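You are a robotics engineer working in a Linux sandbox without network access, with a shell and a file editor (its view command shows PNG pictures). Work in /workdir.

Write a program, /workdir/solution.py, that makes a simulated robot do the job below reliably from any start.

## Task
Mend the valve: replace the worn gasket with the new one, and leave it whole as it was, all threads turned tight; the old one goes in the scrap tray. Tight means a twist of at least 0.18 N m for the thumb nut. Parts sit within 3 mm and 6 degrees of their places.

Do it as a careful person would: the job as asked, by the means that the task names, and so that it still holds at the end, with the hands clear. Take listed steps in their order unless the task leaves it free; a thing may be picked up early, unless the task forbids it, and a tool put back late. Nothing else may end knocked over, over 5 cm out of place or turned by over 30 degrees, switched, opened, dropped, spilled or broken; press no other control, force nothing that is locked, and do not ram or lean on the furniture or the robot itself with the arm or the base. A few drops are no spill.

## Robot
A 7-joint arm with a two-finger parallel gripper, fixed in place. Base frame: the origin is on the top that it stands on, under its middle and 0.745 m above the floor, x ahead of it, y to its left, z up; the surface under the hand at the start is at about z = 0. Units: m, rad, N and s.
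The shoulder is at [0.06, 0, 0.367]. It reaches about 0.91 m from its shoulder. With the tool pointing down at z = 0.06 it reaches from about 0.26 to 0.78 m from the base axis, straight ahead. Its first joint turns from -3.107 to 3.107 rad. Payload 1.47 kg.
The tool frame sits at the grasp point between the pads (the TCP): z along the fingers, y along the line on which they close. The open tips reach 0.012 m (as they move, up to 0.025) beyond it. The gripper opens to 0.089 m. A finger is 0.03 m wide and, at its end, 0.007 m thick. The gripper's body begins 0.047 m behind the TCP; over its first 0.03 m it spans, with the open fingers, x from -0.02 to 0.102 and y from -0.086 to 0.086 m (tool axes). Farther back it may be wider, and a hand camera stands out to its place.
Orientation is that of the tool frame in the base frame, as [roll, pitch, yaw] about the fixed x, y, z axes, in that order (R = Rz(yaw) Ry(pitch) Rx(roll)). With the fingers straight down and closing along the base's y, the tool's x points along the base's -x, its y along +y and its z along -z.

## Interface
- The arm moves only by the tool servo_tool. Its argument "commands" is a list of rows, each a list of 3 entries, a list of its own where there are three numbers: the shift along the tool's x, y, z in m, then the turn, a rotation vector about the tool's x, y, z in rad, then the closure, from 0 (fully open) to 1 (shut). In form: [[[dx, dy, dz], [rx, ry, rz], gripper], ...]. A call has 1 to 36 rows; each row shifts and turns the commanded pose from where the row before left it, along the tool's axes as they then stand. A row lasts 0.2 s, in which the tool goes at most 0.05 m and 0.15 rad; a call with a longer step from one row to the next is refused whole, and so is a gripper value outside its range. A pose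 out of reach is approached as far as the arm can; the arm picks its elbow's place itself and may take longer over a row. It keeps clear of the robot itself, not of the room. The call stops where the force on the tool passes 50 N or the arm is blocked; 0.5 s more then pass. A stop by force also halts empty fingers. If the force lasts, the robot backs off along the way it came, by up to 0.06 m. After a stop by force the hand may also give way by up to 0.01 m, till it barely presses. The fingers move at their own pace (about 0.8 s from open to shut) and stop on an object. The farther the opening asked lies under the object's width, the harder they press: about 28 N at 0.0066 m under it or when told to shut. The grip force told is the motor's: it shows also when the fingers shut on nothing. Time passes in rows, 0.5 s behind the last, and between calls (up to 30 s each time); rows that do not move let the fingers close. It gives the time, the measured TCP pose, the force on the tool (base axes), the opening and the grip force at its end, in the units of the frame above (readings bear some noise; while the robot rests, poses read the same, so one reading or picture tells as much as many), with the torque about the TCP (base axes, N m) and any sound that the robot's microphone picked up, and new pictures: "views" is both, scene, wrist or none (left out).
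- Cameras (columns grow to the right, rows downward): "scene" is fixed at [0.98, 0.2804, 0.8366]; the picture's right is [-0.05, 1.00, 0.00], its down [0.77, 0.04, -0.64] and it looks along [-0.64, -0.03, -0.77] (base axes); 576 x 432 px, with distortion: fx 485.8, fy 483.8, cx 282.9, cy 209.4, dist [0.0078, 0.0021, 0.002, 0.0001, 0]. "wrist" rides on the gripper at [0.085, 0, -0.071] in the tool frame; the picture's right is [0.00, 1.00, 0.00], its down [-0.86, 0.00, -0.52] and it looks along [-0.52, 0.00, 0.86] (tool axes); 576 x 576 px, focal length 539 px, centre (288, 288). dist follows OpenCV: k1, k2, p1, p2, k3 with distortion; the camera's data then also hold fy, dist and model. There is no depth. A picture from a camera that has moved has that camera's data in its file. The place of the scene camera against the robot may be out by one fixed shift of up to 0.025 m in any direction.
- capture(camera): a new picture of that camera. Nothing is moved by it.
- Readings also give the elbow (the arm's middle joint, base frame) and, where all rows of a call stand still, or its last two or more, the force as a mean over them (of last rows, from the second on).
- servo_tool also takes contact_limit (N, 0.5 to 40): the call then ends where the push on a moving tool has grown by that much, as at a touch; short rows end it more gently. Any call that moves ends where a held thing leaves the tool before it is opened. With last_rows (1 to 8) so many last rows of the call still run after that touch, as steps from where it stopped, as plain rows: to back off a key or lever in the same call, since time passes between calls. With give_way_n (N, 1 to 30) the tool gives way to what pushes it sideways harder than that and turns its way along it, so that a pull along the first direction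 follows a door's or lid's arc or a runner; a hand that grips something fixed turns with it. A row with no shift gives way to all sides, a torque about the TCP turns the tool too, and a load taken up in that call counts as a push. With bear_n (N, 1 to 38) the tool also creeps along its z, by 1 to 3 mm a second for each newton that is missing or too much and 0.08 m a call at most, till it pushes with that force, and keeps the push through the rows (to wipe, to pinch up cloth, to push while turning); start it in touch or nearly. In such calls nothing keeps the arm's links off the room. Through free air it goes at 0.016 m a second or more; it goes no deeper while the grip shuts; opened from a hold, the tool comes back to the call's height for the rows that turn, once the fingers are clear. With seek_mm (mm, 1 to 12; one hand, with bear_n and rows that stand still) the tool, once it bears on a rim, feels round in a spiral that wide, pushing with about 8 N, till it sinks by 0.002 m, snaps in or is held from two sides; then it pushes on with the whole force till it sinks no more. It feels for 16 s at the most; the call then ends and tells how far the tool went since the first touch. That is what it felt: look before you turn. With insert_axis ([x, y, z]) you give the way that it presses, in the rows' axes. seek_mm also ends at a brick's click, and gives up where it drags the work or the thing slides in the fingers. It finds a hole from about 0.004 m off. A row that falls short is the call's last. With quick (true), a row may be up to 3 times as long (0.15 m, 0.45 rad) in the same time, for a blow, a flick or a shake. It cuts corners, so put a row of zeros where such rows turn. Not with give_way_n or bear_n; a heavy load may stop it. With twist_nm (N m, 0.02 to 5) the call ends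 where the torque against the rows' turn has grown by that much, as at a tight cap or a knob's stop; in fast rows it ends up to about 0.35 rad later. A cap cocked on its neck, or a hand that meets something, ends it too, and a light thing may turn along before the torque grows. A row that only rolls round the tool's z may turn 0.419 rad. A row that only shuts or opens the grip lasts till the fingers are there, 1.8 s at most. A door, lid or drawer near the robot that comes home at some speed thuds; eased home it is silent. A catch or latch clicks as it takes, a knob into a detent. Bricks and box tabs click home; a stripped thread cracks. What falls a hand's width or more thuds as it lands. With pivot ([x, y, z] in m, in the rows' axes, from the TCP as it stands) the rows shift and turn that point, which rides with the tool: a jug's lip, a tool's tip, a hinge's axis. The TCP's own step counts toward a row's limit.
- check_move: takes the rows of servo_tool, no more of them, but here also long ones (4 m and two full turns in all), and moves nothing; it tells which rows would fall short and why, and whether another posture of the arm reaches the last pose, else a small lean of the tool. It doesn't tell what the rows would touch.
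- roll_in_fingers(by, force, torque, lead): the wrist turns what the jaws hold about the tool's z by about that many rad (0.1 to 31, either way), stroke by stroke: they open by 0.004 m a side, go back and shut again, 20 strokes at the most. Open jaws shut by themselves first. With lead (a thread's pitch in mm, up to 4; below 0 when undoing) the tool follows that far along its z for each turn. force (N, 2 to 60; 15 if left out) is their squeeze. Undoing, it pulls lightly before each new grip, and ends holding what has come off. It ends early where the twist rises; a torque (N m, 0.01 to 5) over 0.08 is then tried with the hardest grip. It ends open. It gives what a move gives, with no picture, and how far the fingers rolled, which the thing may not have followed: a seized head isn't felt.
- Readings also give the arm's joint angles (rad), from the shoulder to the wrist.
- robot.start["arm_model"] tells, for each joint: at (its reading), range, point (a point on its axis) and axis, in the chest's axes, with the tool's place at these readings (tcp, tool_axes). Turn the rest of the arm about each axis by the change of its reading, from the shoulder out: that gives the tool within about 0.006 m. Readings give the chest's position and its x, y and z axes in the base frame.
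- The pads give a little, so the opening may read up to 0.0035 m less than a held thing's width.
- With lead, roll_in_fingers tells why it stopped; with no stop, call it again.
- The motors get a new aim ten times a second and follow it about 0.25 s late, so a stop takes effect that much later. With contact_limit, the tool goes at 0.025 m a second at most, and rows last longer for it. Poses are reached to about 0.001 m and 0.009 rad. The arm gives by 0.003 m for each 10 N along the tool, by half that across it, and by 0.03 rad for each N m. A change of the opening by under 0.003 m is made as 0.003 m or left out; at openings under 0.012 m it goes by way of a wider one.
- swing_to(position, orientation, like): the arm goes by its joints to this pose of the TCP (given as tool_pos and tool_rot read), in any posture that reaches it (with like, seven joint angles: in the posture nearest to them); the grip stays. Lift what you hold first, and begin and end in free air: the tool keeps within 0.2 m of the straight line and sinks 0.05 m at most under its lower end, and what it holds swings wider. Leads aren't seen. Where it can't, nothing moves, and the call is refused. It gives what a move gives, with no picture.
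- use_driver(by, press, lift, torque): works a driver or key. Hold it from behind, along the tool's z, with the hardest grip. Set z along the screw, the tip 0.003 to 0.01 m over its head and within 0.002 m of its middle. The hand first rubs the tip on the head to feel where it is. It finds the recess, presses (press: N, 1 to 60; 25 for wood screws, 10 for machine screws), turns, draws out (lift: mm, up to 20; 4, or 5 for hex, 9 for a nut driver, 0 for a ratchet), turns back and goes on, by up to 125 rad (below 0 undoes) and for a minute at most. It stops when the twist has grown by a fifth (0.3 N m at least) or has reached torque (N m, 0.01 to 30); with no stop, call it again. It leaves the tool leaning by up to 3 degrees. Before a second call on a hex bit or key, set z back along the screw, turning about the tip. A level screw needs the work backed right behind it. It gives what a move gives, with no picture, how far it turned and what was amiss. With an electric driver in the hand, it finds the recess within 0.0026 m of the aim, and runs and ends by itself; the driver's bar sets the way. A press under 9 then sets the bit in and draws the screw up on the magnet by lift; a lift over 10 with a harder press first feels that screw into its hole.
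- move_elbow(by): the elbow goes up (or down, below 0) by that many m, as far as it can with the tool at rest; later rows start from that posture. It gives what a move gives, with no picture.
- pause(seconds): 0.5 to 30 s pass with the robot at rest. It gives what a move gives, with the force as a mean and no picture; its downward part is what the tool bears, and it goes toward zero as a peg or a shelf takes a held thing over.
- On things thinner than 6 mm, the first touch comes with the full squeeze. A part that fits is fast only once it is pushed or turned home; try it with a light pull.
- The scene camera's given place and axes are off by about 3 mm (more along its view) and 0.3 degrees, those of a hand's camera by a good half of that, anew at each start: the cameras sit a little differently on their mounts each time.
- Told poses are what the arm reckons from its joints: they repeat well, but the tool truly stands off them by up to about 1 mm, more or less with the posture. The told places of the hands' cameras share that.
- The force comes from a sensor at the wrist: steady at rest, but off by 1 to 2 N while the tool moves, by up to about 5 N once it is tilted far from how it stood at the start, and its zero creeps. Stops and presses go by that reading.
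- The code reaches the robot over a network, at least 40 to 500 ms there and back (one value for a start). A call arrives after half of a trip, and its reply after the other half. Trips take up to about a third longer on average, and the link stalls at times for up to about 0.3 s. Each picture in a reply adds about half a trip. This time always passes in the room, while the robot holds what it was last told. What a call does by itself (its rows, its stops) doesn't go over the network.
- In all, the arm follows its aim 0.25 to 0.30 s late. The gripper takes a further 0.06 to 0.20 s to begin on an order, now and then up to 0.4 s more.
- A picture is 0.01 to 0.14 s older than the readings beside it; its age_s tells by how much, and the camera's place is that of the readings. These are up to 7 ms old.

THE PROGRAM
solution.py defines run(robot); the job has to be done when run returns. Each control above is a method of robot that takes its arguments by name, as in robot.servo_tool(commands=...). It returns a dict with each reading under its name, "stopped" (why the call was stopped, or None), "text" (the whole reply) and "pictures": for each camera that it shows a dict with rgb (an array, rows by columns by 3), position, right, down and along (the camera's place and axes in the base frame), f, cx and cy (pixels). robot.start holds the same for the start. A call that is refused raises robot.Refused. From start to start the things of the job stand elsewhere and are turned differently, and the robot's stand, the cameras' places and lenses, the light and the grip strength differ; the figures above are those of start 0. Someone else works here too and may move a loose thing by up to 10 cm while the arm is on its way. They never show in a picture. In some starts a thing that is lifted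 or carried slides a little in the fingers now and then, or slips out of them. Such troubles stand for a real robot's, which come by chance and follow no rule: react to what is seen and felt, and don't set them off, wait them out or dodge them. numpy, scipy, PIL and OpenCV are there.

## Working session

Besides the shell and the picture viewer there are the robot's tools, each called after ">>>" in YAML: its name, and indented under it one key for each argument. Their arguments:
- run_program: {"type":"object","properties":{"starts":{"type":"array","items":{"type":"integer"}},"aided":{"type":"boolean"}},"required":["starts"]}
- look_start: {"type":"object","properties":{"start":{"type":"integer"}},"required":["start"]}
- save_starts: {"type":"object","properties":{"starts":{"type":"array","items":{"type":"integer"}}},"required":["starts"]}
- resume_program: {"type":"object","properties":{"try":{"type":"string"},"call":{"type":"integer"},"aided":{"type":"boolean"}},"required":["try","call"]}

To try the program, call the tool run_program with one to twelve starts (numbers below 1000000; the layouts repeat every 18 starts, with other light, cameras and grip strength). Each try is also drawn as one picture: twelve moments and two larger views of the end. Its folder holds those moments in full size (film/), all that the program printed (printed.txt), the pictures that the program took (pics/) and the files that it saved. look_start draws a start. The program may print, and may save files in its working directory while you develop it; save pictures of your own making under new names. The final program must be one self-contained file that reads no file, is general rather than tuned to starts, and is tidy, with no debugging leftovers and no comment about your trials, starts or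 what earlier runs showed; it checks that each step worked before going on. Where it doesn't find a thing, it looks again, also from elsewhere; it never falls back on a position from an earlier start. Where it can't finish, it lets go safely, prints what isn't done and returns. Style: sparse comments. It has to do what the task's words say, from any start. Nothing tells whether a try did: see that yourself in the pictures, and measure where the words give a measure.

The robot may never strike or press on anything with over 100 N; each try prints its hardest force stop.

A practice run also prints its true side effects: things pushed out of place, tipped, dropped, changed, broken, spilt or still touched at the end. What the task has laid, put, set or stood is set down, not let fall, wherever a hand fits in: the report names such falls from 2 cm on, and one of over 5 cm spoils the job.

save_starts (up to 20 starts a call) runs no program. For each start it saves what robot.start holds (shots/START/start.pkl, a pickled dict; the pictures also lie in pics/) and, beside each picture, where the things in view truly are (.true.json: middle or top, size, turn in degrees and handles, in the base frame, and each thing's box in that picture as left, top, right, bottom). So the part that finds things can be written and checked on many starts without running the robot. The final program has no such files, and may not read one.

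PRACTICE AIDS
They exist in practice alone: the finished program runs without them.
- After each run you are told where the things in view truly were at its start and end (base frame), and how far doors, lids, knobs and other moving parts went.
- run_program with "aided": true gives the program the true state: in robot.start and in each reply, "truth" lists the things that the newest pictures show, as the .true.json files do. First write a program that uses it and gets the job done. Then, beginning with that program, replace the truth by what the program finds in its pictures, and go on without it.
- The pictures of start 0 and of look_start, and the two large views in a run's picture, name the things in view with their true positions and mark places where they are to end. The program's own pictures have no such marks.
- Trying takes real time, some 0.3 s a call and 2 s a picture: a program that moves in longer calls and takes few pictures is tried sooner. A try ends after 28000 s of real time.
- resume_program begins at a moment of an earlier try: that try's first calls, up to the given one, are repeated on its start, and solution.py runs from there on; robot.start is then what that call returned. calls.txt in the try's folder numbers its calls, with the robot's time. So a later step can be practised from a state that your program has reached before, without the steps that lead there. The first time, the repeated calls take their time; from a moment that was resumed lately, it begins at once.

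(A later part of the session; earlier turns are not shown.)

```bash
cd /workdir && cat src/d_parts.py src/e_arm.py src/f_bench.py
```

```text
STUD_ANGLES = np.radians([90, 210, 330])
STUD_CIRCLE = 0.076
SPOKE_ANGLES = np.radians(90 + 72 * np.arange(5))


def placed(solids, T):
    return [s.moved(T) for s in solids]


def spread_round(angles, solids):
    return [s for a in angles for s in placed(solids, level((0, 0, 0), a))]


def gasket_shape(colour):
    spoke = Solid(colour, 0, 0.009, (0.017, 0.0035), at=frame((0.028, 0, 0)))
    return [Solid(colour, 0, 0.009, 0.05, 0.043), Solid(colour, 0, 0.009, 0.013, 0.0048),
            *spread_round(SPOKE_ANGLES, [spoke])]


NUT = [Solid('yellow', 0, 0.007, 0.008), Solid('yellow', 0.007, 0.019, 0.013)]
HANDLE = [Solid('blue', 0.0005, 0.035, 0.015), Solid('blue', 0.0206, 0.0345, (0.0398, 0.0091)),
          Solid('blue', 0.0236, 0.033, (0.0415, 0.0091)), Solid('blue', 0.0236, 0.033, (0.0398, 0.0105))]
LID = [Solid('dark', 0, 0.0078, 0.0602), Solid('dark', 0.0078, 0.04, 0.023),
       *spread_round(STUD_ANGLES, [Solid('dark', 0, 0.0065, 0.012, at=frame((STUD_CIRCLE, 0, 0))),
                                   Solid('dark', 0, 0.0065, (0.006, 0.0103), at=frame((0.064, 0, 0)))]),
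       *spread_round(np.radians(range(30, 360, 60)),
                     [Solid('white', 0, 0.0002, (0.0092, 0.0016), at=frame((0.044, 0, 0.014), (0, 0.375, 0)))])]
ROTOR = [Solid('grey', 0.0005, 0.0085, 0.05), Solid('white', 0.0115, 0.0117, 0.0477),
         Solid('', 0.012, 0.039, 0.0185), Solid('', 0.039, 0.085, 0.0095)]
BORE = [Solid('dark', z, z + 0.0001, 0.0033) for z in (-0.0001, 0.019)]
SPINDLE = [Solid('grey', 0.0005, 0.0115, 0.05), Solid('grey', 0.0115, 0.085, 0.009)]
BODY = [Solid('', 0, 0.08, 0.06, 0.0525)]
GASKET_Z, ROTOR_Z, LID_Z, NUT_Z, HANDLE_Z = 0.054, 0.063, 0.08, 0.086, 0.128
VALVE = [*placed(LID, frame(LID_Z * UP)), *placed(HANDLE, frame(HANDLE_Z * UP)),
         *spread_round(STUD_ANGLES, placed(NUT, frame((STUD_CIRCLE, 0, NUT_Z))))]


def spot_valve(picture):
    """A rough pose of the whole valve from its handle and nuts."""
    blue = ramp(picture.colour('blue'), 1.1, 1.7)
    yellow = cv2.GaussianBlur(ramp(picture.colour('yellow'), 0.45, 1.15), (0, 0), 2)
    steps = np.arange(-0.018, 0.0181, 0.003)
    dx, dy, yaw = (a.ravel() for a in np.meshgrid(steps, steps, np.radians(np.arange(0, 360, 4))))
    best = Fit(0.0, None)
    for uv in blobs(blue > 0.5, 60)[:8]:
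        middle = picture.unproject(uv, 0.154) * [1, 1, 0] + np.stack([dx, dy, 0 * dx], -1)
        nuts = picture.read(yellow, middle[:, None] + polar(STUD_CIRCLE, yaw[:, None] + STUD_ANGLES, 0.1))
        bar = picture.read(blue, middle[:, None] + polar(np.linspace(-0.036, 0.036, 7), yaw[:, None], 0.158))
        lid = picture.read(np.maximum(yellow, blue), middle[:, None] + polar(0.05, yaw[:, None] + STUD_ANGLES, 0.09))
        score = nuts.mean(1) * bar.mean(1) * (1 - 0.3 * lid.mean(1))
        if score.max() > best.quality:
            turn = wrap(yaw - yaw[score.argmax()])
            near = (score > 0.9 * score.max()) & (abs(turn) < 0.3)
            best = Fit(score.max(), level(middle[near].mean(0), yaw[score.argmax()] + turn[near].mean()))
    return best


def spot_tray(picture):
    """The orange tray; the quality is the share of it that shows."""
    grid, uv, seen = plan_view(picture, 0.018)
    orange, red = (sample(picture.colour(name), uv) for name in ('orange', 'red'))
    votes = seen * (2 * orange + red - 1)
    x, y = stencil(0.1)
    best = Fit(0.0, None)
    for yaw in np.radians(np.arange(0, 90, 6)):
        along, across = x * np.cos(yaw) + y * np.sin(yaw), y * np.cos(yaw) - x * np.sin(yaw)
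        square = (np.maximum(abs(along), abs(across)) < 0.073).astype(np.float32)
        score = cv2.filter2D(votes, -1, square / square.sum(), borderType=cv2.BORDER_CONSTANT)
        if score.max() > best.quality:
            best = Fit(score.max(), level(grid.reshape(-1, 3)[score.argmax()] * [1, 1, 0], yaw))
    return best


def calibrate(sightings):
    """The valve's pose and the hand camera's error, from (picture, pose seen, its accuracy) at several headings."""
    marks = np.vstack([polar(0.06, STUD_ANGLES, 0.095), [(0, 0, 0.16)]])
    first = sightings[-1][1] * 1
    first[2, 3] = 0

    def unknowns(x):
        return first @ level(x[:3], x[3]), frame(x[4:7], x[7:])

    def misses(x):
        valve, lens = unknowns(x)
        seen = [(apply(p.told @ lens @ inv(p.eye) @ T, marks) - apply(valve, marks)).ravel() / (2 * accuracy)
                for p, T, accuracy in sightings]
        return np.concatenate([*seen, x[2:3] / 0.0003, x[4:7] / 0.002, x[7:] / 0.003])

    return unknowns(least_squares(misses, np.zeros(10), x_scale=0.001).x)


def rib_turn(picture, T):
    """By how much the rotor's six ribs stand turned from where T has them."""
    angles = np.radians(np.arange(0, 360, 0.5))
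    points = apply(T, polar(np.linspace(0.026, 0.044, 12)[:, None], angles, 0.013))
    uv = picture.project(points)
    grey = sample(picture.smooth, uv).sum(-1)
    busy = np.abs(np.roll(grey, 1, 1) - np.roll(grey, -1, 1))
    hidden = np.min([s.moved(T).depth(picture.eye[:3, 3], picture.rays(uv).reshape(-1, 3)) for s in ROTOR[2:]], 0)
    seen = picture.pixel(picture.clear, uv, False) & np.isinf(hidden).reshape(grey.shape)
    seen = ndimage.minimum_filter1d(seen, 9, mode='wrap')
    folded = [a.reshape(-1, 120).sum(0) for a in (np.sqrt(busy) * seen, seen)]
    profile = ndimage.gaussian_filter1d(folded[0] / np.maximum(folded[1], 1), 6, mode='wrap')
    return wrap(angles[profile.argmax()], PI / 3)


# Poses of the hand or of the pads on a part; slide is how far the fingers come in from beyond its top.
Hold = namedtuple('Hold', 'frames width opening slide', defaults=[0.0])
TIPPED = 0.72


@dataclass(eq=False)
class Part:
    """A loose thing: its shape, how it is gripped, and where it is believed to be."""
    name: str
    solids: list
    ring: tuple  # height, inner and outer radius of what shows from above
    fold: int  # how many turns of it look alike, 0 if all do
    lead: float  # how far above its seat it first meets the valve
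    hold: Hold
    pinch: Hold = None  # for turning it over; a gasket has no upside
    tipped: list = None  # its shape as it shows from any side
    pose: np.ndarray = None
    home: np.ndarray = None
    parking: np.ndarray = None
    held: np.ndarray = None  # its pose in the hand
    habit: np.ndarray = None  # the grip by which it was taken off

    def __post_init__(self):
        self.tipped = self.tipped or self.solids
        self.hull = np.vstack([apply(s.at, points[::3]) for s in self.solids for points, _ in s.rims])
        self.radius, self.height = apart(self.hull.T, (0, 0)).max(), self.hull[:, 2].max()
        self.heart = self.ring[0] * UP

    @property
    def middle(self):
        return apply(self.pose, self.heart)

    @property
    def upright(self):
        return self.pinch is None or lean_of(self.pose) < TIPPED

    def bottom(self, T):
        return apply(T, self.hull)[:, 2].min()

    def bulk(self):
        """(middle, radius, top) of its upper and its lower half."""
        points = apply(self.pose, self.hull).astype(np.float32)
        upper = points[:, 2] > (points[:, 2].min() + points[:, 2].max()) / 2
        return [(*cv2.minEnclosingCircle(half[:, :2].copy()), half[:, 2].max())
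                for half in (points[upper], points[~upper])]

    def turned_like(self, T, other):
        """Of the poses that look the same as T, the one turned most like the other."""
        turn = yaw_of(inv(T) @ other)
        return T @ level((0, 0, 0), turn - wrap(turn, 2 * PI / self.fold) if self.fold else turn)

    def yaws(self, step):
        return np.arange(0, 2 * PI / self.fold, step) if self.fold in (2, 3, 5) else [0.0]

    @cached_property
    def attitudes(self):
        """Ways of lying, spread evenly, with the heart at the origin."""
        tilts = np.arccos(np.linspace(1, -1, 160)[:160 if self.pinch else 80])
        return [frame(turn=polar(tilt, 2.4 * k)) @ level(-self.heart, yaw + k)
                for k, tilt in enumerate(tilts) for yaw in self.yaws(0.45)]

    def make_out(self, pictures, guesses, valve):
        """The best fit in any attitude; the valve may hide some of it."""
        return explore(pictures, lambda T: self.tipped + placed(BODY, inv(T) @ valve), guesses,
                       0.004 + 0.1 * min(self.radius, 0.05), lambda T: level(apply(T, self.heart)))

    def standing(self, picture, choose):
        """Fits where the picture may show it standing on the bench."""
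        slack = max(0.004, self.height / 6)
        for x, y, _ in choose(likely_places(picture, self.solids[0].colour, *self.ring)):
            guesses = [level((x, y, 0), yaw) for yaw in self.yaws(0.2)]
            yield locate([picture], lambda T: self.solids, guesses, (slack, slack, 0.001, 0, 0, 0.1))

    def lying(self, picture, choose, valve):
        """Fits where the picture may show it lying anyhow, on the bench or on the valve."""
        for place in choose(likely_places(picture, self.solids[0].colour, 0.02, 0, self.radius)):
            uv = picture.project(place)
            floors = [0] + [z for z in (0.055, 0.095) if apart(picture.unproject(uv, z), valve[:3, 3]) < 0.1]
            guesses = [frame(picture.unproject(uv, z - self.bottom(T))) @ T for z in floors for T in self.attitudes]
            yield self.make_out([picture], guesses, valve)

    def settled(self, T):
        """The pose without the small errors of lean and height that a fit leaves."""
        if lean_of(T) < max(0.003 / self.radius, 0.05):
            T = level(apply(T, self.heart) - self.heart, yaw_of(T))
        return raised(T, -self.bottom(T)) if self.bottom(T) < 0.003 else T

    def pinches(self):
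        """The grips by which it may be turned over as it lies, each with how slight a hold it gives."""
        spin = 0.0 if self.fold in (2, 3) else np.arctan2(self.pose[2, 1], self.pose[2, 0])
        for pads, angle, flip in product(self.pinch.frames, np.arange(36) * PI / 18, turns(2)):
            between = level((0, 0, 0), spin) @ pads @ frame(turn=(0, angle, 0)) @ flip
            _, roll, down = (self.pose @ between)[2, :3]
            for x, depth in product((-0.009, 0, 0.009), (0, 0.004, 0.008)) if down < -0.6 and abs(roll) < 0.4 else ():
                grip = between @ frame((x, 0, depth - tip_reach(self.pinch.width)))
                across, _, along = apply(inv(grip), self.hull).T
                if np.all((along > -0.042) | (across < -0.026) & (along > -0.074)):
                    yield grip, 30 * abs(x) + 60 * (0.008 - depth) + 2 * abs(roll)

    def layings(self, held):
        """Poses of the hand that set it down at the origin, each with how far it is then from standing."""
        for tilt in np.arange(-0.6, 1.5, 0.06):
            hand = hand_at((0, 0, 0), 0.0, tilt)
            bottom = self.bottom(hand @ held)
            low = min(bottom, headroom(hand, self.pinch.opening))
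            x, y, _ = apply(hand @ held, self.heart)
            yield frame((-x, -y, -low)) @ hand, 2 * lean_of(hand @ held) + 100 * (bottom - low)


def from_above(z, count=24):
    return [T @ hand_at(z * UP, 0.0) for T in turns(count)]


def make_parts():
    """The handle, the nuts, the lid, the rotor, the worn gasket and the new one."""
    corner = hand_at(polar(0.032, SPOKE_ANGLES[0], 0.0022), SPOKE_ANGLES[0] + PI, 0.44)
    by_a_spoke = Hold([T @ corner @ frame((0.015, 0, -0.025)) for T in turns(5)], 0.007, 0.016)
    by_the_bar = Hold([level(0.028 * UP, PI / 2)], 0.083, FULL_OPEN)
    by_the_head = Hold([frame(0.013 * UP) @ T for T in turns(24)[:12]], 0.025, 0.038)
    by_a_lug = Hold([T @ level((0, STUD_CIRCLE, 0.003), PI / 2) for T in turns(3)], 0.024, 0.04)
    by_the_stem = Hold([frame(0.077 * UP)], 0.018, 0.025, 0.032)
    return (Part('handle', HANDLE, (0.028, 0, 0.014), 2, 0.021, Hold(from_above(0.033, 2), 0.03, 0.048), by_the_bar),
            [Part('thumb nut', NUT, (0.013, 0, 0.013), 0, 0.006, Hold(from_above(0.034), 0.025, 0.038), by_the_head,
                  NUT + BORE) for _ in STUD_ANGLES],
            Part('lid', LID, (0.01, 0, 0.06), 3, 0.05, Hold(from_above(0.05), 0.046, 0.062), by_a_lug),
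            Part('rotor', ROTOR, (0.01, 0.02, 0.05), 6, 0.018, Hold(from_above(0.087), 0.018, 0.036), by_the_stem,
                 SPINDLE),
            *(Part(name, gasket_shape(colour), (0.006, 0.043, 0.05), 5, 0.027, by_a_spoke)
              for name, colour in (('worn gasket', 'red'), ('new gasket', 'dark'))))


def azimuth(T):
    return np.arctan2(T[1, 3], T[0, 3] - SHOULDER[0])


def coordinates(T):
    """Bearing, distance, height, heading off the bearing, and lean."""
    lean = turn_of(inv(hand_at(T[:3, 3], heading_of(T))) @ T)
    return np.array([azimuth(T), apart(T[:3, 3], SHOULDER), T[2, 3], wrap(heading_of(T) - azimuth(T)), *lean])


def from_coordinates(c):
    return hand_at(SHOULDER + polar(c[1], c[0], c[2]), c[0] + c[3]) @ frame(turn=c[4:])


def way(start, goal, step):
    """Poses that ease from start to goal, round the robot and never through the wrist's end stop."""
    a, b = coordinates(start), coordinates(goal)
    b[0] = a[0] + wrap(b[0] - a[0])
    d = b - a
    length = np.linalg.norm([d[0] * max(a[1], b[1]), d[1], d[2]])
    count = int(1.35 * max(length / step, (abs(d[0] + d[3]) + np.linalg.norm(d[4:])) / 0.14)) + 1
    t = np.linspace(0, 1, count + 1)[1:]
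    return [from_coordinates(a + d * share) for share in 0.4 * t + 0.3 * (1 - np.cos(PI * t))]


def line(start, goal, step):
    distance, angle = differ(start, goal)
    shares = np.linspace(0, 1, int(max(distance / step, angle / 0.1)) + 2)[1:]
    return [frame(s * (goal - start)[:3, 3]) @ start @ frame(turn=s * turn_of(inv(start) @ goal)) for s in shares]


def row(start, goal, opening):
    step = inv(start) @ goal
    return [step[:3, 3].tolist(), turn_of(step).tolist(), float(np.clip(1 - opening / FULL_OPEN, 0, 1))]


class Arm:
    """Moves the hand and keeps track of the commanded pose, from which all rows count."""

    def __init__(self, robot):
        self.robot = robot
        self.now = robot.start
        self.aim, self.readings = self.pose, 1
        self.opening = self.width
        self.holding = False
        self.replies = ''
        self.lens = np.eye(4)
        self.balance = np.ones(3, np.float32)

    @property
    def pose(self):
        T = frame(self.now['tool_pos'])
        T[:3, :3] = Rotation.from_euler('xyz', self.now['tool_rot']).as_matrix()
        return T

    @property
    def width(self):
        return self.now['gripper_width']

    @property
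    def push(self):
        return self.now['force'][2]

    @property
    def twist(self):
        return self.now['wrist_torque'][2]

    @property
    def twisted(self):
        return abs(self.now['joint angles'][2]) > 1.5

    def follow(self, poses, **guards):
        """Passes through the poses; tells whether nothing stopped it."""
        for first in range(0, len(poses), 36):
            some = [self.aim, *poses[first:first + 36]]
            rows = [row(a, b, self.opening) for a, b in zip(some, some[1:])]
            try:
                self.now = self.robot.servo_tool(commands=rows, **guards)
            except self.robot.Refused as reason:
                raise Blocked('a move was refused') from reason
            self.replies += self.now['text']
            self.aim, short = some[-1], 'out of reach' in self.now['text']
            if short or self.now['stopped'] or 'bear_n' in guards:
                self.aim, self.readings = self.pose, 0
            if self.holding and (self.width < 0.003 or 'left the tool' in self.now['text']):
                self.holding = False
                raise Lost('a part slipped out of the fingers')
            if short:
                raise Cramped('a pose is out of reach')
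            if self.now['stopped']:
                return False
        return True

    def trim(self):
        """In free air the readings scatter round the commanded pose."""
        self.readings = min(self.readings + 1, 4)
        error = inv(self.aim) @ self.pose
        self.aim = self.aim @ frame(error[:3, 3] / self.readings, turn_of(error) / self.readings)

    def move(self, goal, step=0.03):
        if not self.follow(way(self.aim, goal, step) + [goal]):
            raise Blocked('the arm was stopped on its way')
        self.trim()

    def glide(self, goal, limit, step=0.0015, axis=UP):
        """Goes to the goal along the axis, but ends at a touch; tells whether it got there."""
        def abreast(T):
            return frame(axis * (axis @ (T - goal)[:3, 3])) @ goal

        start = abreast(self.aim)
        if max(differ(self.aim, start) / np.array([0.003, 0.03])) > 1:
            self.move(start, 0.005)
        readings = self.readings
        if self.follow([start, *line(start, goal, step)], contact_limit=limit):
            return True
        self.aim, self.readings = abreast(self.pose), min(readings, 2)
        return False

    def roll(self, angle, pitch=0.0, step=0.41, start=None, **guards):
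        """Opens or shuts as set, then turns clockwise about the fingers' axis, sinking as on a thread."""
        start = self.aim if start is None else start
        angles = np.linspace(0, angle, int(abs(angle) / step) + 2)[1:]
        turning = [start @ level(pitch * a / (2 * PI) * UP, a) for a in angles]
        return self.follow([self.aim, *line(self.aim, start, 0.01), *turning], **guards)

    def roll_room(self):
        """How far the hand can roll anticlockwise and clockwise."""
        off, joint = coordinates(self.aim)[3], self.now['joint angles'][6]
        return min(2.3 - off, 2.6 + joint), min(2.3 + off, 2.6 - joint)

    def set_fingers(self, opening):
        self.opening, self.holding = opening, False
        self.follow([self.aim])

    def untwist(self, station):
        """Takes up the plain elbow-up posture at a pose high in free air."""
        with suppress(Cramped):
            self.move(raised(self.aim, max(station[2, 3] - self.aim[2, 3], 0)))
        with suppress(Cramped):
            self.move(station)
        bearing = float(azimuth(station))
        like = [bearing, 0, 0, 1.9, 0, 1.2, float(wrap(bearing - heading_of(station)))]
        angles = Rotation.from_matrix(station[:3, :3]).as_euler('xyz')
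        with suppress(self.robot.Refused):
            self.now = self.robot.swing_to(position=station[:3, 3].tolist(), orientation=angles.tolist(), like=like)
        self.aim, self.readings = self.pose, 1

    def picture(self, camera='wrist'):
        data = self.robot.capture(camera=camera)['pictures'][camera]
        if camera != 'wrist':
            return Picture(data)
        picture = Picture(data, self.pose, self.width)
        picture.eye, picture.balance = picture.told @ self.lens, self.balance
        return picture


WOOD = np.array([1.0, 0.8, 0.57])
CELL = 0.005
STAND = [(np.array([0.1, y, 0.0]), 0.072, 0.105) for y in (-0.075, 0.005, 0.085, 0.165)]


def wood_colour(pictures, valve):
    """The colour of the bench round the valve, with green at 1."""
    ring = apply(valve, polar(np.array([[0.11], [0.125], [0.14]]), np.linspace(0, 2 * PI, 90)).reshape(-1, 3))
    rgb = np.vstack([sample(p.smooth, p.project(ring)[None])[0][p.read(p.clear, ring, False)] for p in pictures]) + 1
    rgb = rgb[(rgb[:, 0] > 1.2 * rgb[:, 2]) & (rgb[:, 0] < 250)]
    return np.median(rgb / rgb[:, 1:2], 0)


def wooden(picture):
    r, g, b = cv2.split(cv2.GaussianBlur(picture.smooth, (0, 0), 1.5) * picture.balance / WOOD.astype(np.float32) + 1)
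    glare = ramp(picture.smooth[..., 0], 235, 255)
    return (np.abs(np.log(r / g) + 0.02 * glare) < 0.085) & (np.abs(np.log(b / g) - 0.02) < 0.13) & (g > 45)


def past_edge(pictures, grid):
    """The cells that lie, seen from the grid's middle, behind the longest straight edge."""
    slope, count = np.zeros(grid.shape[:2], complex), np.zeros(grid.shape[:2])
    for picture in pictures:
        seen = ndimage.binary_erosion(picture.read(picture.clear, grid, False), iterations=3)
        shade = np.log(sample(picture.smooth, picture.project(grid))[..., 2] + 10)
        rise = ndimage.gaussian_filter(shade, 1, (1, 0)) + 1j * ndimage.gaussian_filter(shade, 1, (0, 1))
        slope += seen * ramp(abs(rise), 0.02, 0.05) * np.exp(2j * np.angle(rise))
        count += seen
    offsets, longest, past = (grid - grid.mean((0, 1))) / CELL, 0, count < 0
    for angle in np.radians(np.arange(0, 360, 0.75)):
        steps = np.maximum(offsets @ polar(1, angle), 0).astype(int)
        votes = abs(slope) / np.maximum(count, 1) * (abs(wrap(np.angle(slope) - 2 * angle)) < 0.4) * (steps > 20)
        lengths = ndimage.uniform_filter1d(np.bincount(steps.ravel(), votes.ravel()), 3)
        if lengths.max() > longest:
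            longest, past = lengths.max(), steps >= lengths.argmax()
    return past


def depth_inside(mask):
    return CELL * (ndimage.distance_transform_edt(mask) - ndimage.distance_transform_edt(~mask))


def beside(points, middle):
    return np.hypot(points[..., 0] - middle[0], points[..., 1] - middle[1])


def strain(hand):
    """A measure of how awkward a pose of the hand is for the arm; above 1 it is hardly in reach."""
    wrist = apply(hand, np.array([0, 0, -0.247]))
    reach = np.hypot(apart(wrist, SHOULDER), wrist[2] - 0.367)
    off = abs(wrap(heading_of(hand) - azimuth(hand)))
    return ramp(0.34 - reach, 0, 0.2) * 2 + ramp(reach, 0.6, 0.8) * 2 + 0.1 * off + ramp(off, 2.0, 3.0) * 2


class Bench:
    """Where the bench top is bare, and what stands on it."""

    def __init__(self, valve, pictures, known):
        self.origin = valve[:3, 3] * [1, 1, 0] - [0.6, 0.6, 0]
        steps = np.arange(0, 1.2, CELL)
        x, y = np.meshgrid(steps, steps, indexing='ij')
        self.grid = self.origin + np.stack([x, y, 0 * x], -1)
        votes = np.zeros(x.shape)
        for picture in pictures:
            eye = picture.eye[:3, 3]
            behind = Solid('', 0, 0.125, 0.1, at=valve).depth(eye, (self.grid - eye).reshape(-1, 3)).reshape(x.shape) < 1
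            seen = picture.read(picture.clear, self.grid, False)
            votes += np.where(picture.read(wooden(picture), self.grid, False), 1.0, -0.9 * ~behind) * seen
        top, past = votes > 0, past_edge(pictures, self.grid)
        for middle, radius, _ in known:
            top |= beside(self.grid, middle) < radius + 0.012
        top = ndimage.binary_opening(ndimage.binary_closing(top) & ~past, iterations=2)
        labels, _ = ndimage.label(top)
        top = labels == labels[len(steps) // 2, len(steps) // 2]
        self.margin, self.space = depth_inside(top), depth_inside(ndimage.binary_closing(top | past, iterations=4))

    def cells(self, points):
        ij = np.clip(np.rint((points - self.origin)[..., :2] / CELL), 0, len(self.grid) - 1).astype(int)
        return ij[..., 0], ij[..., 1]

    def inland(self, points):
        """How far the points lie from the bench's edge and from things unknown."""
        return self.margin[self.cells(points)]

    def gap(self, points, things=()):
        """The room round the points, of which a little is left past the edge; things are (middle, radius, top)."""
        cells, rise = self.cells(points), points[..., 2] / 4
        room = np.maximum(self.margin[cells] + rise, np.minimum(self.space[cells] + rise, 0.008))
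        for middle, radius, top in things:
            room = np.minimum(room, np.maximum(beside(points, middle) - radius, points[..., 2] - top))
        return room

    def parking(self, part, start, things):
        """A bare place for the part, with room for the hand there and on the way from start."""
        places = self.grid[::2, ::2].reshape(-1, 3)
        places = places[(self.inland(places) > part.radius) & (abs(apart(places.T, SHOULDER) - 0.48) < 0.2)]
        if not len(places):
            raise Stuck(f'there is no room to set the {part.name} down')
        bearing = np.arctan2(places[:, 1], places[:, 0] - SHOULDER[0])
        radius = max(part.radius, part.hold.opening / 2 + 0.012)
        room = self.gap(places, things) - radius
        lane = self.inland(places[:, None] + np.linspace(0, 0.8, 9)[:, None] * (start - places)[:, None]).min(1)
        low = apply(part.hold.frames[0], HAND)
        headings = bearing[:, None, None] + np.linspace(-1.8, 1.8, 9)[:, None] + np.arctan2(low[:, 1], low[:, 0])
        hand = self.gap(places[:, None, None] + polar(np.hypot(low[:, 0], low[:, 1]), headings, low[:, 2]), things)
        worth = (np.minimum(room, 0.025) + 3 * np.minimum(room - 0.012, 0) + 0.5 * np.minimum(lane - radius, 0.06)
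                 + 3 * np.minimum(hand.min(2).max(1) - 0.015, 0) - 0.05 * apart(places.T, start)
                 - 0.1 * np.maximum(0.38 - apart(places.T, SHOULDER), 0) - 0.3 * np.maximum(abs(bearing) - 1.3, 0))
        return places[worth.argmax()]
```

```bash
cd /workdir && cat src/g_job.py
```

```text
PITCH = 0.001
NUT_TURNS = 6.1
SEEN = 0.35
TALLEST = 0.29
# Where a part is to go: its poses, the height from which it is felt down, and how closely it has to lie.
Place = namedtuple('Place', 'poses lead slack')


def viewpoint(point, distance):
    """A pose of the hand whose camera has the point in its middle."""
    tilt = np.interp(apart(point, SHOULDER), [0.3, 0.85], [0, 0.85])
    hand = hand_at((0, 0, 0), azimuth(frame(point)), tilt)
    return frame(point - apply(hand, LENS + distance * LENS_AXIS)) @ hand


class Site:
    """What is known of the workplace, and how to get about in it."""

    def __init__(self, robot):
        self.arm = Arm(robot)
        self.handle, self.nuts, self.lid, self.rotor, self.worn, self.new = make_parts()
        self.parts = [self.handle, *self.nuts, self.lid, self.rotor, self.worn, self.new]
        self.valve = self.tray = self.bench = self.load = None
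        self.clutter = []

    def things(self, *without):
        """(middle, radius, top) of what is known to stand on the bench."""
        things = STAND + self.clutter
        for part in self.parts:
            if part.pose is not None and part not in without:
                things += part.bulk()
        if self.valve is not None:
            things += [(self.valve[:3, 3], 0.1, 0.05), (self.valve[:3, 3], 0.062, 0.08)]
            things += [(stud, 0.014, 0.098) for stud in apply(self.valve, polar(STUD_CIRCLE, STUD_ANGLES))]
        if self.tray is not None:
            things += [(apply(self.tray @ T, np.array([0.037, 0.037, 0])), 0.055, 0.022) for T in turns(4)]
        return things

    def travel(self, goal):
        """Gets the hand to the goal, by way of a change of posture if the arm winds itself up."""
        with suppress(Cramped):
            self.cross(goal)
            if not self.arm.twisted:
                return
        bearing, _, _, _, *lean = coordinates(self.arm.aim)
        if self.valve is not None:
            bearing = azimuth(self.valve)
        self.arm.untwist(from_coordinates([bearing, 0.38 + 0.2 * lean[1], 0.32, 0, *lean]))
        self.cross(goal)

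    def cross(self, goal):
        """Goes up, across and down, so that the hand and its load pass over everything."""
        arm, load = self.arm, self.load
        low = np.vstack([HAND, fingertips(arm.opening), *([apply(load.held, load.hull)] if load else [])])
        points = np.vstack([apply(T, low) - T[2, 3] * UP for T in [arm.aim, *way(arm.aim, goal, 0.02)]])
        height = max(arm.aim[2, 3], goal[2, 3], 0.01 - points[:, 2].min())
        for middle, radius, top in self.things(load):
            height = np.max(top + 0.018 - points[beside(points, middle) < radius + 0.015, 2], initial=height)
        if self.bench:
            height = np.max(TALLEST - points[self.bench.gap(points + height * UP) < -0.01, 2], initial=height)
        stops = raised(arm.aim, height - arm.aim[2, 3]), raised(goal, height - goal[2, 3]), goal
        for stop, step in zip(stops, (0.03, 0.03, 0.022)):
            if max(differ(arm.aim, stop)) > 0.002:
                arm.move(stop, step)

    def look(self, point, distance, shift=(0, 0, 0)):
        """A picture of the point from that far, or from high up where there is no room."""
        hand = frame(shift) @ viewpoint(point, distance)
        if self.bench is None or self.bench.gap(apply(hand, HAND), self.things()).min() < 0.005:
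            hand = frame(shift) @ viewpoint(point, 0.45)
            hand[2, 3] = max(hand[2, 3], TALLEST + 0.03)
        self.arm.opening = FULL_OPEN
        self.travel(hand)
        return self.arm.picture()

    def views(self, middle):
        """Pictures from high above, of the middle first and then of rings round it."""
        offsets = [np.zeros(3), *polar(0.2, np.arange(6) * PI / 3), *polar(0.38, np.arange(10) * PI / 5)]
        for point in middle * [1, 1, 0] + np.array(offsets):
            if 0.15 < apart(point, SHOULDER) < 0.95:
                with suppress(Blocked):
                    yield self.look(point, 0.5)

    def search(self, name, spot, least, middle, pictures=()):
        """The best sighting in the given pictures, or else the first one on a look round."""
        found, views = best_of(map(spot, pictures)), self.views(middle)
        while found.quality < least:
            picture = next(views, None)
            if picture is None:
                raise Stuck(f'the {name} is nowhere to be seen')
            found = spot(picture)
        return found.pose

    def survey(self):
        arm = self.arm
        scene = arm.picture('scene')
        rough = self.search('valve', spot_valve, 0.35, SHOULDER + [0.4, 0, 0], [scene])
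        bearing, pictures = azimuth(rough), []
        station = SHOULDER + polar(max(apart(rough[:3, 3], SHOULDER), 0.36), bearing, 0.34)
        for heading in bearing + np.array([2.36, 0.79, -0.79, -2.36]):
            self.travel(hand_at(station + polar(0.04, heading), heading))
            pictures.append(arm.picture())
        arm.balance = (WOOD / WOOD[1] / wood_colour(pictures, rough)).astype(np.float32)
        for picture in pictures:
            picture.balance = arm.balance
        self.measure_valve(pictures, rough)
        at = self.valve[:3, 3]
        self.tray = self.search('scrap tray', spot_tray, 0.3, at, [*pictures, scene])
        pictures += [self.look(point, 0.45) for point in ((self.tray[:3, 3] + at) / 2, self.tray[:3, 3])]
        self.tray = self.search('scrap tray', spot_tray, 0.7, self.tray[:3, 3], pictures)

        def spot_gasket(picture):
            return best_of(self.new.standing(picture, lambda places: places[beside(places, at) > 0.02][:5]))

        self.new.pose = self.search('new gasket', spot_gasket, 0.5, at, pictures)
        self.bench = Bench(self.valve, pictures, self.things())

    def measure_valve(self, pictures, rough):
        """Finds the valve and the camera's own error together, from far and near at several headings."""
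        arm, sightings = self.arm, []

        def sight(picture, guess, accuracy):
            if guess.quality < 0.35:
                return guess
            found = locate([picture], lambda T: VALVE, [guess.pose], (0.004, 0.004, 0.002, 0, 0, 0.05))
            if found.quality >= 0.55:
                sightings.append((picture, found.pose, accuracy))
            return found

        self.search('valve', lambda picture: sight(picture, spot_valve(picture), 0.001), 0.55, rough[:3, 3], pictures)
        valve, _ = calibrate(sightings)
        for off in (-2.1, 0.0, 2.1):
            self.travel(hand_at(valve[:3, 3] + 0.215 * UP, azimuth(valve) + off))
            sight(arm.picture(), Fit(1.0, valve), 0.0003)
        self.valve, arm.lens = calibrate(sightings)
        for picture in pictures:
            picture.eye = picture.told @ arm.lens
        seats = [HANDLE_Z * UP, *polar(STUD_CIRCLE, STUD_ANGLES, NUT_Z), LID_Z * UP, ROTOR_Z * UP, GASKET_Z * UP]
        for part, seat in zip(self.parts, seats):
            part.pose = part.home = self.valve @ frame(seat)

    def match(self, part, picture, guess, spread, **about):
        upright = lean_of(guess) < TIPPED
        solids = part.solids if upright else part.tipped
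        found = locate([picture], lambda T: solids + placed(BODY, inv(T) @ self.valve), [guess], spread, **about)
        pose = part.turned_like(found.pose, guess)
        if part is self.rotor and upright:
            pose = pose @ level((0, 0, 0), rib_turn(picture, pose))
        return Fit(found.quality, pose)

    def see(self, part):
        """Looks at the part from where the hand is; tells how far it is from where it was thought."""
        found = self.match(part, self.arm.picture(), part.pose, (0.003, 0.003, 0.0005, 0, 0, 0.08))
        if found.quality < SEEN:
            raise Lost(f'the {part.name} is not where it was')
        shift, _ = differ(found.pose, part.pose)
        part.pose = found.pose
        return shift

    def see_in_hand(self, part):
        """Measures how the part sits in the fingers; tells whether it shows there."""
        picture, hand = self.arm.picture(), self.arm.pose
        pads = hand @ frame((0, 0, 0.015))
        still, slid = (self.match(part, picture, hand @ part.held, spread, about=lambda T: pads) for spread in
                       ((0.001, 0.0005, 0.0007, 0.005, 0.01, 0.02), (0.003, 0.001, 0.004, 0.02, 0.1, 0.08)))
        found = slid if slid.quality > still.quality + 0.04 else still
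        if found.quality > SEEN:
            part.pose, part.held = found.pose, inv(hand) @ found.pose
        return found.quality > SEEN

    def find(self, part):
        """Looks round for the part, whichever way up it lies."""
        ruled_out = [other.middle for other in self.parts if other is not part and other.name == part.name]
        for picture in self.views(part.middle):
            for quality, rough in self.sightings(part, picture, ruled_out):
                middle = apply(rough, part.heart)
                if quality > 0.45 and all(np.linalg.norm(middle - other) > 0.012 for other in ruled_out):
                    if self.examine(part, rough):
                        return
                    ruled_out.append(middle)
        raise Stuck(f'the {part.name} is nowhere to be seen')

    def sightings(self, part, picture, ruled_out):
        def choose(places):
            for other in ruled_out:
                places = places[np.linalg.norm(picture.project(places) - picture.project(other), axis=1) > 14]
            return places[np.argsort(self.bench.inland(places) < -0.03, kind='stable')[:5]]

        for guess in part.pose, part.home:
            if guess is not None:
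                yield self.match(part, picture, guess, (0.004, 0.004, 0.004, 0.08, 0.08, 0.1))
        yield from part.standing(picture, choose)
        yield from part.lying(picture, choose, self.valve)

    def examine(self, part, rough):
        """Makes out from three near views how the part lies; tells whether it is there at all."""
        middle, pictures = apply(rough, part.heart), []
        for shift in polar(0.06, STUD_ANGLES):
            with suppress(Blocked):
                pictures.append(self.look(middle, 0.28, shift))
        if len(pictures) < 2:
            return False
        found = part.make_out(pictures, [rough, *(frame(middle) @ T for T in part.attitudes)], self.valve)
        if found.quality < 0.45 or part.bottom(found.pose) < -0.008:
            return False
        part.pose = part.turned_like(part.settled(found.pose), part.pose)
        return True


class Job(Site):
    """Handles the parts."""

    def __init__(self, robot):
        super().__init__(robot)
        self.gape = FULL_OPEN  # the opening that lets go of what was last gripped
        self.target = None  # the pose that the hand was last making for
        self.failed = []

    def round_about(self, part, pose):
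        """The things near that pose of the part, but for those that it sits in or on."""
        middle = apply(pose, part.heart)
        return [thing for thing in self.things(part) if thing[1] < apart(thing[0], middle) < 0.4]

    def awkward(self, hand, opening, things):
        """How hard it is to bring the hand to that pose."""
        room = self.bench.gap(apply(hand, np.vstack([HAND, fingertips(opening)])), things).min()
        tried = sum(distance < 0.012 and angle < 0.4 for distance, angle in (differ(hand, T) for T in self.failed))
        return strain(hand) + 100 * max(0.012 - room, 0) + 1000 * max(-headroom(hand, opening), 0) + 2 * tried

    def best_grip(self, part, goals):
        here, there = self.round_about(part, part.pose), self.round_about(part, goals[0])

        def cost(grip):
            novel = part.habit is not None and not np.allclose(grip, part.habit)
            return (self.awkward(part.pose @ grip, part.hold.opening, here) + 0.3 * novel
                    + min(self.awkward(T @ grip, part.hold.opening, there) for T in goals))

        return min(part.hold.frames, key=cost)

    def reach(self, part, grip, hold):
        """Brings the open fingers round the part, following it if it is moved meanwhile."""
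        def backed(distance):
            return frame(distance * axis + hold.slide * aside) @ part.pose @ grip

        arm, self.target = self.arm, part.pose @ grip
        arm.opening = self.gape = hold.opening
        axis = part.pose[:3, 2] if part.upright else UP
        aside = polar(1, np.arctan2(part.pose[1, 2], part.pose[0, 2]))
        tips = apply(self.target, fingertips(hold.opening))
        above = (apply(part.pose, part.hull) @ axis).max() - (tips @ axis).min() + 0.008
        for _ in range(4):
            self.travel(backed(above + 0.04))
            if self.see(part) < 0.006:
                arm.move(backed(above), 0.02)
                if self.see(part) < 0.002:
                    break
        else:
            raise Lost(f'the {part.name} does not keep still')
        for goal, direction in [(backed(0), axis), (part.pose @ grip, aside)][:2 if hold.slide else 1]:
            if not (arm.glide(goal, 5, 0.003, direction) or arm.glide(goal, 8, axis=direction)):
                if differ(arm.aim, goal)[0] > 0.003:
                    raise Blocked(f'the fingers would not go round the {part.name}')

    def pick(self, part, grip, hold):
        """Grips the part, frees it and lifts it clear."""
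        arm = self.arm
        self.reach(part, grip, hold)
        part.held = inv(arm.pose) @ part.pose
        arm.set_fingers(0.0)
        if abs(arm.width - hold.width) > 0.0035 or not self.see_in_hand(part) and part.upright:
            raise Blocked(f'the {part.name} could not be gripped')
        at_home = part.home is not None and differ(part.pose, part.home)[0] < 0.008 and part.upright
        if at_home and part.habit is None:
            part.home, part.habit = part.pose, grip
        if at_home and part in self.nuts:
            self.unscrew(part)
        arm.holding, self.load = True, part
        arm.move(raised(arm.aim, part.lead + 0.008 if at_home else 0.02), 0.003 if part is self.handle else 0.01)

    def release(self):
        self.load = None
        self.arm.set_fingers(self.gape)
        self.arm.move(raised(self.arm.aim, 0.04), 0.015)

    def put(self, part, place, takes=None):
        """Lowers the held part until it rests in its place; takes is a further test of that."""
        arm, things = self.arm, self.round_about(part, place.poses[0])
        goal = min(place.poses, key=lambda T: self.awkward(T @ inv(part.held), self.gape, things))
        self.target = goal @ inv(part.held)
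        self.travel(raised(self.target, place.lead + 0.008))
        for nudge in [np.zeros(3), np.zeros(3), *polar(np.linspace(0.001, 0.002, 8), np.arange(8) * 2.4)]:
            self.see_in_hand(part)
            hand = frame(nudge) @ goal @ inv(part.held)
            arm.move(raised(hand, place.lead + 0.003), 0.01)
            for limit in (4, 8):
                if arm.glide(raised(hand, -0.008), limit):
                    raise Blocked(f'nothing bears the {part.name}')
                part.pose = arm.pose @ part.held
                if part.pose[2, 3] < goal[2, 3] + 0.002:
                    if takes is None or takes(part):
                        return
                    break
            arm.move(raised(arm.aim, hand[2, 3] - arm.aim[2, 3] + place.lead + 0.008), 0.01)
        raise Blocked(f'the {part.name} would not go into its place')

    def turn_over(self, part):
        """Picks the part up with the hand leaning one way, and sets it down leaning the other."""
        def cost(grip, slight):
            aside = frame(part.pinch.slide * part.pose[:3, 2] * [1, 1, 0])
            return (slight + min(left for _, left in part.layings(inv(grip)))
                    + max(self.awkward(T @ part.pose @ grip, part.pinch.opening, here) for T in (np.eye(4), aside)))

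        here = self.round_about(part, part.pose)
        options = list(part.pinches())
        if not options:
            raise Stuck(f'there is no hold on the {part.name} as it lies')
        self.pick(part, min(options, key=lambda option: cost(*option))[0], part.pinch)
        spot = self.parking(part).poses[0]
        there = self.round_about(part, spot)
        options = [(spot @ T @ hand, left) for hand, left in part.layings(part.held) for T in turns(18)]
        self.target, _ = min(options, key=lambda option: option[1] + self.awkward(option[0], self.gape, there))
        self.travel(raised(self.target, 0.025))
        self.arm.glide(raised(self.target, -0.001), 4)
        part.pose = self.arm.pose @ part.held
        self.gape = min(self.gape + part.pinch.slide, FULL_OPEN)
        self.release()

    def parking(self, part):
        if part.parking is None:
            booked = [(p.parking, p.radius, p.height) for p in self.parts if p.parking is not None]
            part.parking = self.bench.parking(part, part.middle, self.things(part) + booked)
        return Place([frame(part.parking) @ T for T in turns(18)], 0.004, 0.012)

    def set_down(self, part):
        """Gets the held part onto the bench, wherever that can be done."""
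        for _ in range(3 if part.upright else 0):
            with suppress(Blocked):
                return self.put(part, self.parking(part))
            self.clutter.append((part.parking, part.radius, 0.03))
            part.parking = None
        self.arm.glide(raised(self.arm.aim, -part.bottom(self.arm.aim @ part.held)), 4, 0.004)

    def free_hand(self):
        if self.load:
            with suppress(Stuck):
                if self.arm.holding:
                    self.set_down(self.load)
            self.load.pose = self.arm.pose @ self.load.held
        with suppress(Blocked):
            self.release()

    def carry(self, part, where, takes=None, fasten=None):
        """Takes the part to its place, and starts over when it is lost or the way is barred."""
        for attempt in range(14):
            place = where(part)
            offsets = [np.array(differ(part.pose, T)) / [1, 25] for T in place.poses]
            if not fasten and min(map(max, offsets)) < place.slack * max(1, attempt / 3):
                return
            try:
                if not part.upright:
                    self.turn_over(part)
                    self.find(part)
                    continue
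                self.pick(part, self.best_grip(part, place.poses), part.hold)
                self.put(part, place, takes)
                if fasten:
                    return fasten(part)
                self.release()
                self.see(part)
            except (Lost, Blocked) as setback:
                if isinstance(setback, Blocked):
                    self.failed.append(self.target)
                self.free_hand()
                self.find(part)
        raise Stuck(f'the {part.name} could not be brought to its place')

    def stroke(self, nut, sense, **guards):
        """Turns the nut by as much as the wrist allows: 1 does it up, -1 undoes it."""
        arm = self.arm
        arm.opening, arm.holding, self.load = nut.hold.opening, False, None
        arm.roll(-sense * arm.roll_room()[sense < 0], start=hand_at(nut.pose[:3, 3] + 0.034 * UP, heading_of(arm.aim)))
        arm.trim()
        arm.opening, start = 0.0, coordinates(arm.aim)[3]
        free = arm.roll(sense * arm.roll_room()[sense > 0], PITCH, **guards)
        if arm.width < nut.hold.width - 0.004:
            raise Lost('a thumb nut is not between the fingers')
        nut.pose = raised(nut.pose, PITCH * (coordinates(arm.aim)[3] - start) / (2 * PI))
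        return free

    def withstands(self, pull):
        """Whether the gripped thing stays put under a pull; if not, it is left lifted."""
        hand = self.arm.aim
        if self.arm.glide(raised(hand, 0.006), pull):
            return False
        self.arm.glide(hand, 10)
        return True

    def unscrew(self, nut):
        for _ in range(16):
            self.stroke(nut, -1)
            nut.held = inv(self.arm.aim) @ nut.pose
            if nut.pose[2, 3] - nut.home[2, 3] > NUT_TURNS * PITCH and not self.withstands(6):
                return
        raise Blocked('a thumb nut would not come off')

    def start_thread(self, nut):
        """Turns the held nut back and then onto its stud; tells whether the thread has taken."""
        arm = self.arm
        seat, (back, on) = raised(arm.aim @ nut.held, -0.0005), arm.roll_room()
        angles = [(-a, 0) for a in np.arange(0, back, 0.14)] + [(a - back, a) for a in np.arange(0, back + on, 0.14)]
        arm.follow([level(seat[:3, 3] - PITCH * turned / (2 * PI) * UP, -angle) @ frame(-seat[:3, 3])
                    @ seat @ inv(nut.held) for angle, turned in angles])
        nut.pose = raised(nut.home, PITCH * (NUT_TURNS - (back + on) / (2 * PI)))
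        return self.withstands(4)

    def do_up(self, nut):
        for _ in range(16):
            step = 0.41 if nut.pose[2, 3] - nut.home[2, 3] > 1.2 * PITCH else 0.15
            if not self.stroke(nut, 1, step=step, twist_nm=0.18) and self.tighten(nut):
                if nut.pose[2, 3] - nut.home[2, 3] > 2.5 * PITCH:
                    break
                return self.release()
        raise Blocked('a thumb nut would not come tight on the lid')

    def tighten(self, nut):
        """Turns on in small steps until the twist holds; tells whether it does."""
        arm = self.arm
        if arm.roll_room()[1] < 1.5:
            arm.set_fingers(nut.hold.opening)
            arm.roll(-1.5)
            arm.set_fingers(0.0)
        twists = []
        while len(twists) < 18 and (len(twists) < 2 or min(twists[-2:]) < 0.27):
            arm.roll(0.07, PITCH)
            twists.append(arm.twist)
        return min(twists[-2:]) >= 0.27 or np.median(twists[-7:]) > 0.2

    def plan(self):
        self.survey()
        for part in (self.lid, self.rotor, self.handle, *self.nuts):
            self.parking(part)

    def take_off(self, part):
        self.carry(part, self.parking)

    def put_on(self, part, count=1, lift=0.0, **hooks):
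        poses = [raised(part.home, lift) @ T for T in turns(count)]
        self.carry(part, lambda _: Place(poses, part.lead, 0.003), **hooks)

    def screw_on(self, nut):
        self.put_on(nut, 24, NUT_TURNS * PITCH, takes=self.start_thread, fasten=self.do_up)

    def scrap(self, gasket):
        def in_tray(_):
            self.tray = self.search('scrap tray', spot_tray, 0.5, self.tray[:3, 3])
            return Place([raised(self.tray, 0.004) @ T for T in turns(18)], 0.022, 0.02)

        self.carry(gasket, in_tray)
        self.new.home = gasket.home

    def snap_on(self, handle):
        arm = self.arm
        arm.replies = ''
        for _ in range(5):
            self.put_on(handle, lift=0.0007)
            top = hand_at(handle.pose[:3, 3] + (handle.height + 0.025) * UP, azimuth(handle.pose))
            with suppress(Lost, Blocked):
                self.travel(raised(top, 0.02))
                arm.set_fingers(0.0)
                arm.glide(raised(top, -0.004), 3)
                arm.follow([arm.aim] * 20, bear_n=38, give_way_n=2)
                arm.move(raised(arm.aim, 0.04), 0.015)
            if 'snap' in arm.replies:
                return
            self.find(handle)
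        raise Stuck('the handle did not snap on')

    def inspect(self):
        def whole(picture):
            return locate([picture], lambda T: VALVE, [self.valve], (0.002, 0.002, 0.001, 0, 0, 0.02))

        self.search('whole valve', whole, 0.55, self.valve[:3, 3])

    def steps(self):
        return [('look the valve over', self.plan),
                ('pull the handle off', self.take_off, self.handle),
                *((f'undo nut {k}', self.take_off, nut) for k, nut in enumerate(self.nuts, 1)),
                ('lift the lid off', self.take_off, self.lid),
                ('lift the rotor out', self.take_off, self.rotor),
                ('put the worn gasket in the scrap tray', self.scrap, self.worn),
                ('fit the new gasket', self.put_on, self.new, 5),
                ('put the rotor back', self.put_on, self.rotor),
                ('put the lid back', self.put_on, self.lid),
                *((f'do up nut {k}', self.screw_on, nut) for k, nut in enumerate(self.nuts, 1)),
                ('press the handle on', self.snap_on, self.handle),
                ('check the result', self.inspect)]

    def withdraw(self):
        self.free_hand()
        with suppress(Blocked):
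            self.arm.move(raised(self.arm.aim, max(TALLEST - self.arm.aim[2, 3], 0)))


def run(robot):
    job = Job(robot)
    steps = job.steps()
    try:
        while steps:
            _, step, *arguments = steps[0]
            step(*arguments)
            steps.pop(0)
    except Stuck as reason:
        print(f'Stopped: {reason}. Not done: {", ".join(name for name, *_ in steps)}.')
    job.withdraw()
```

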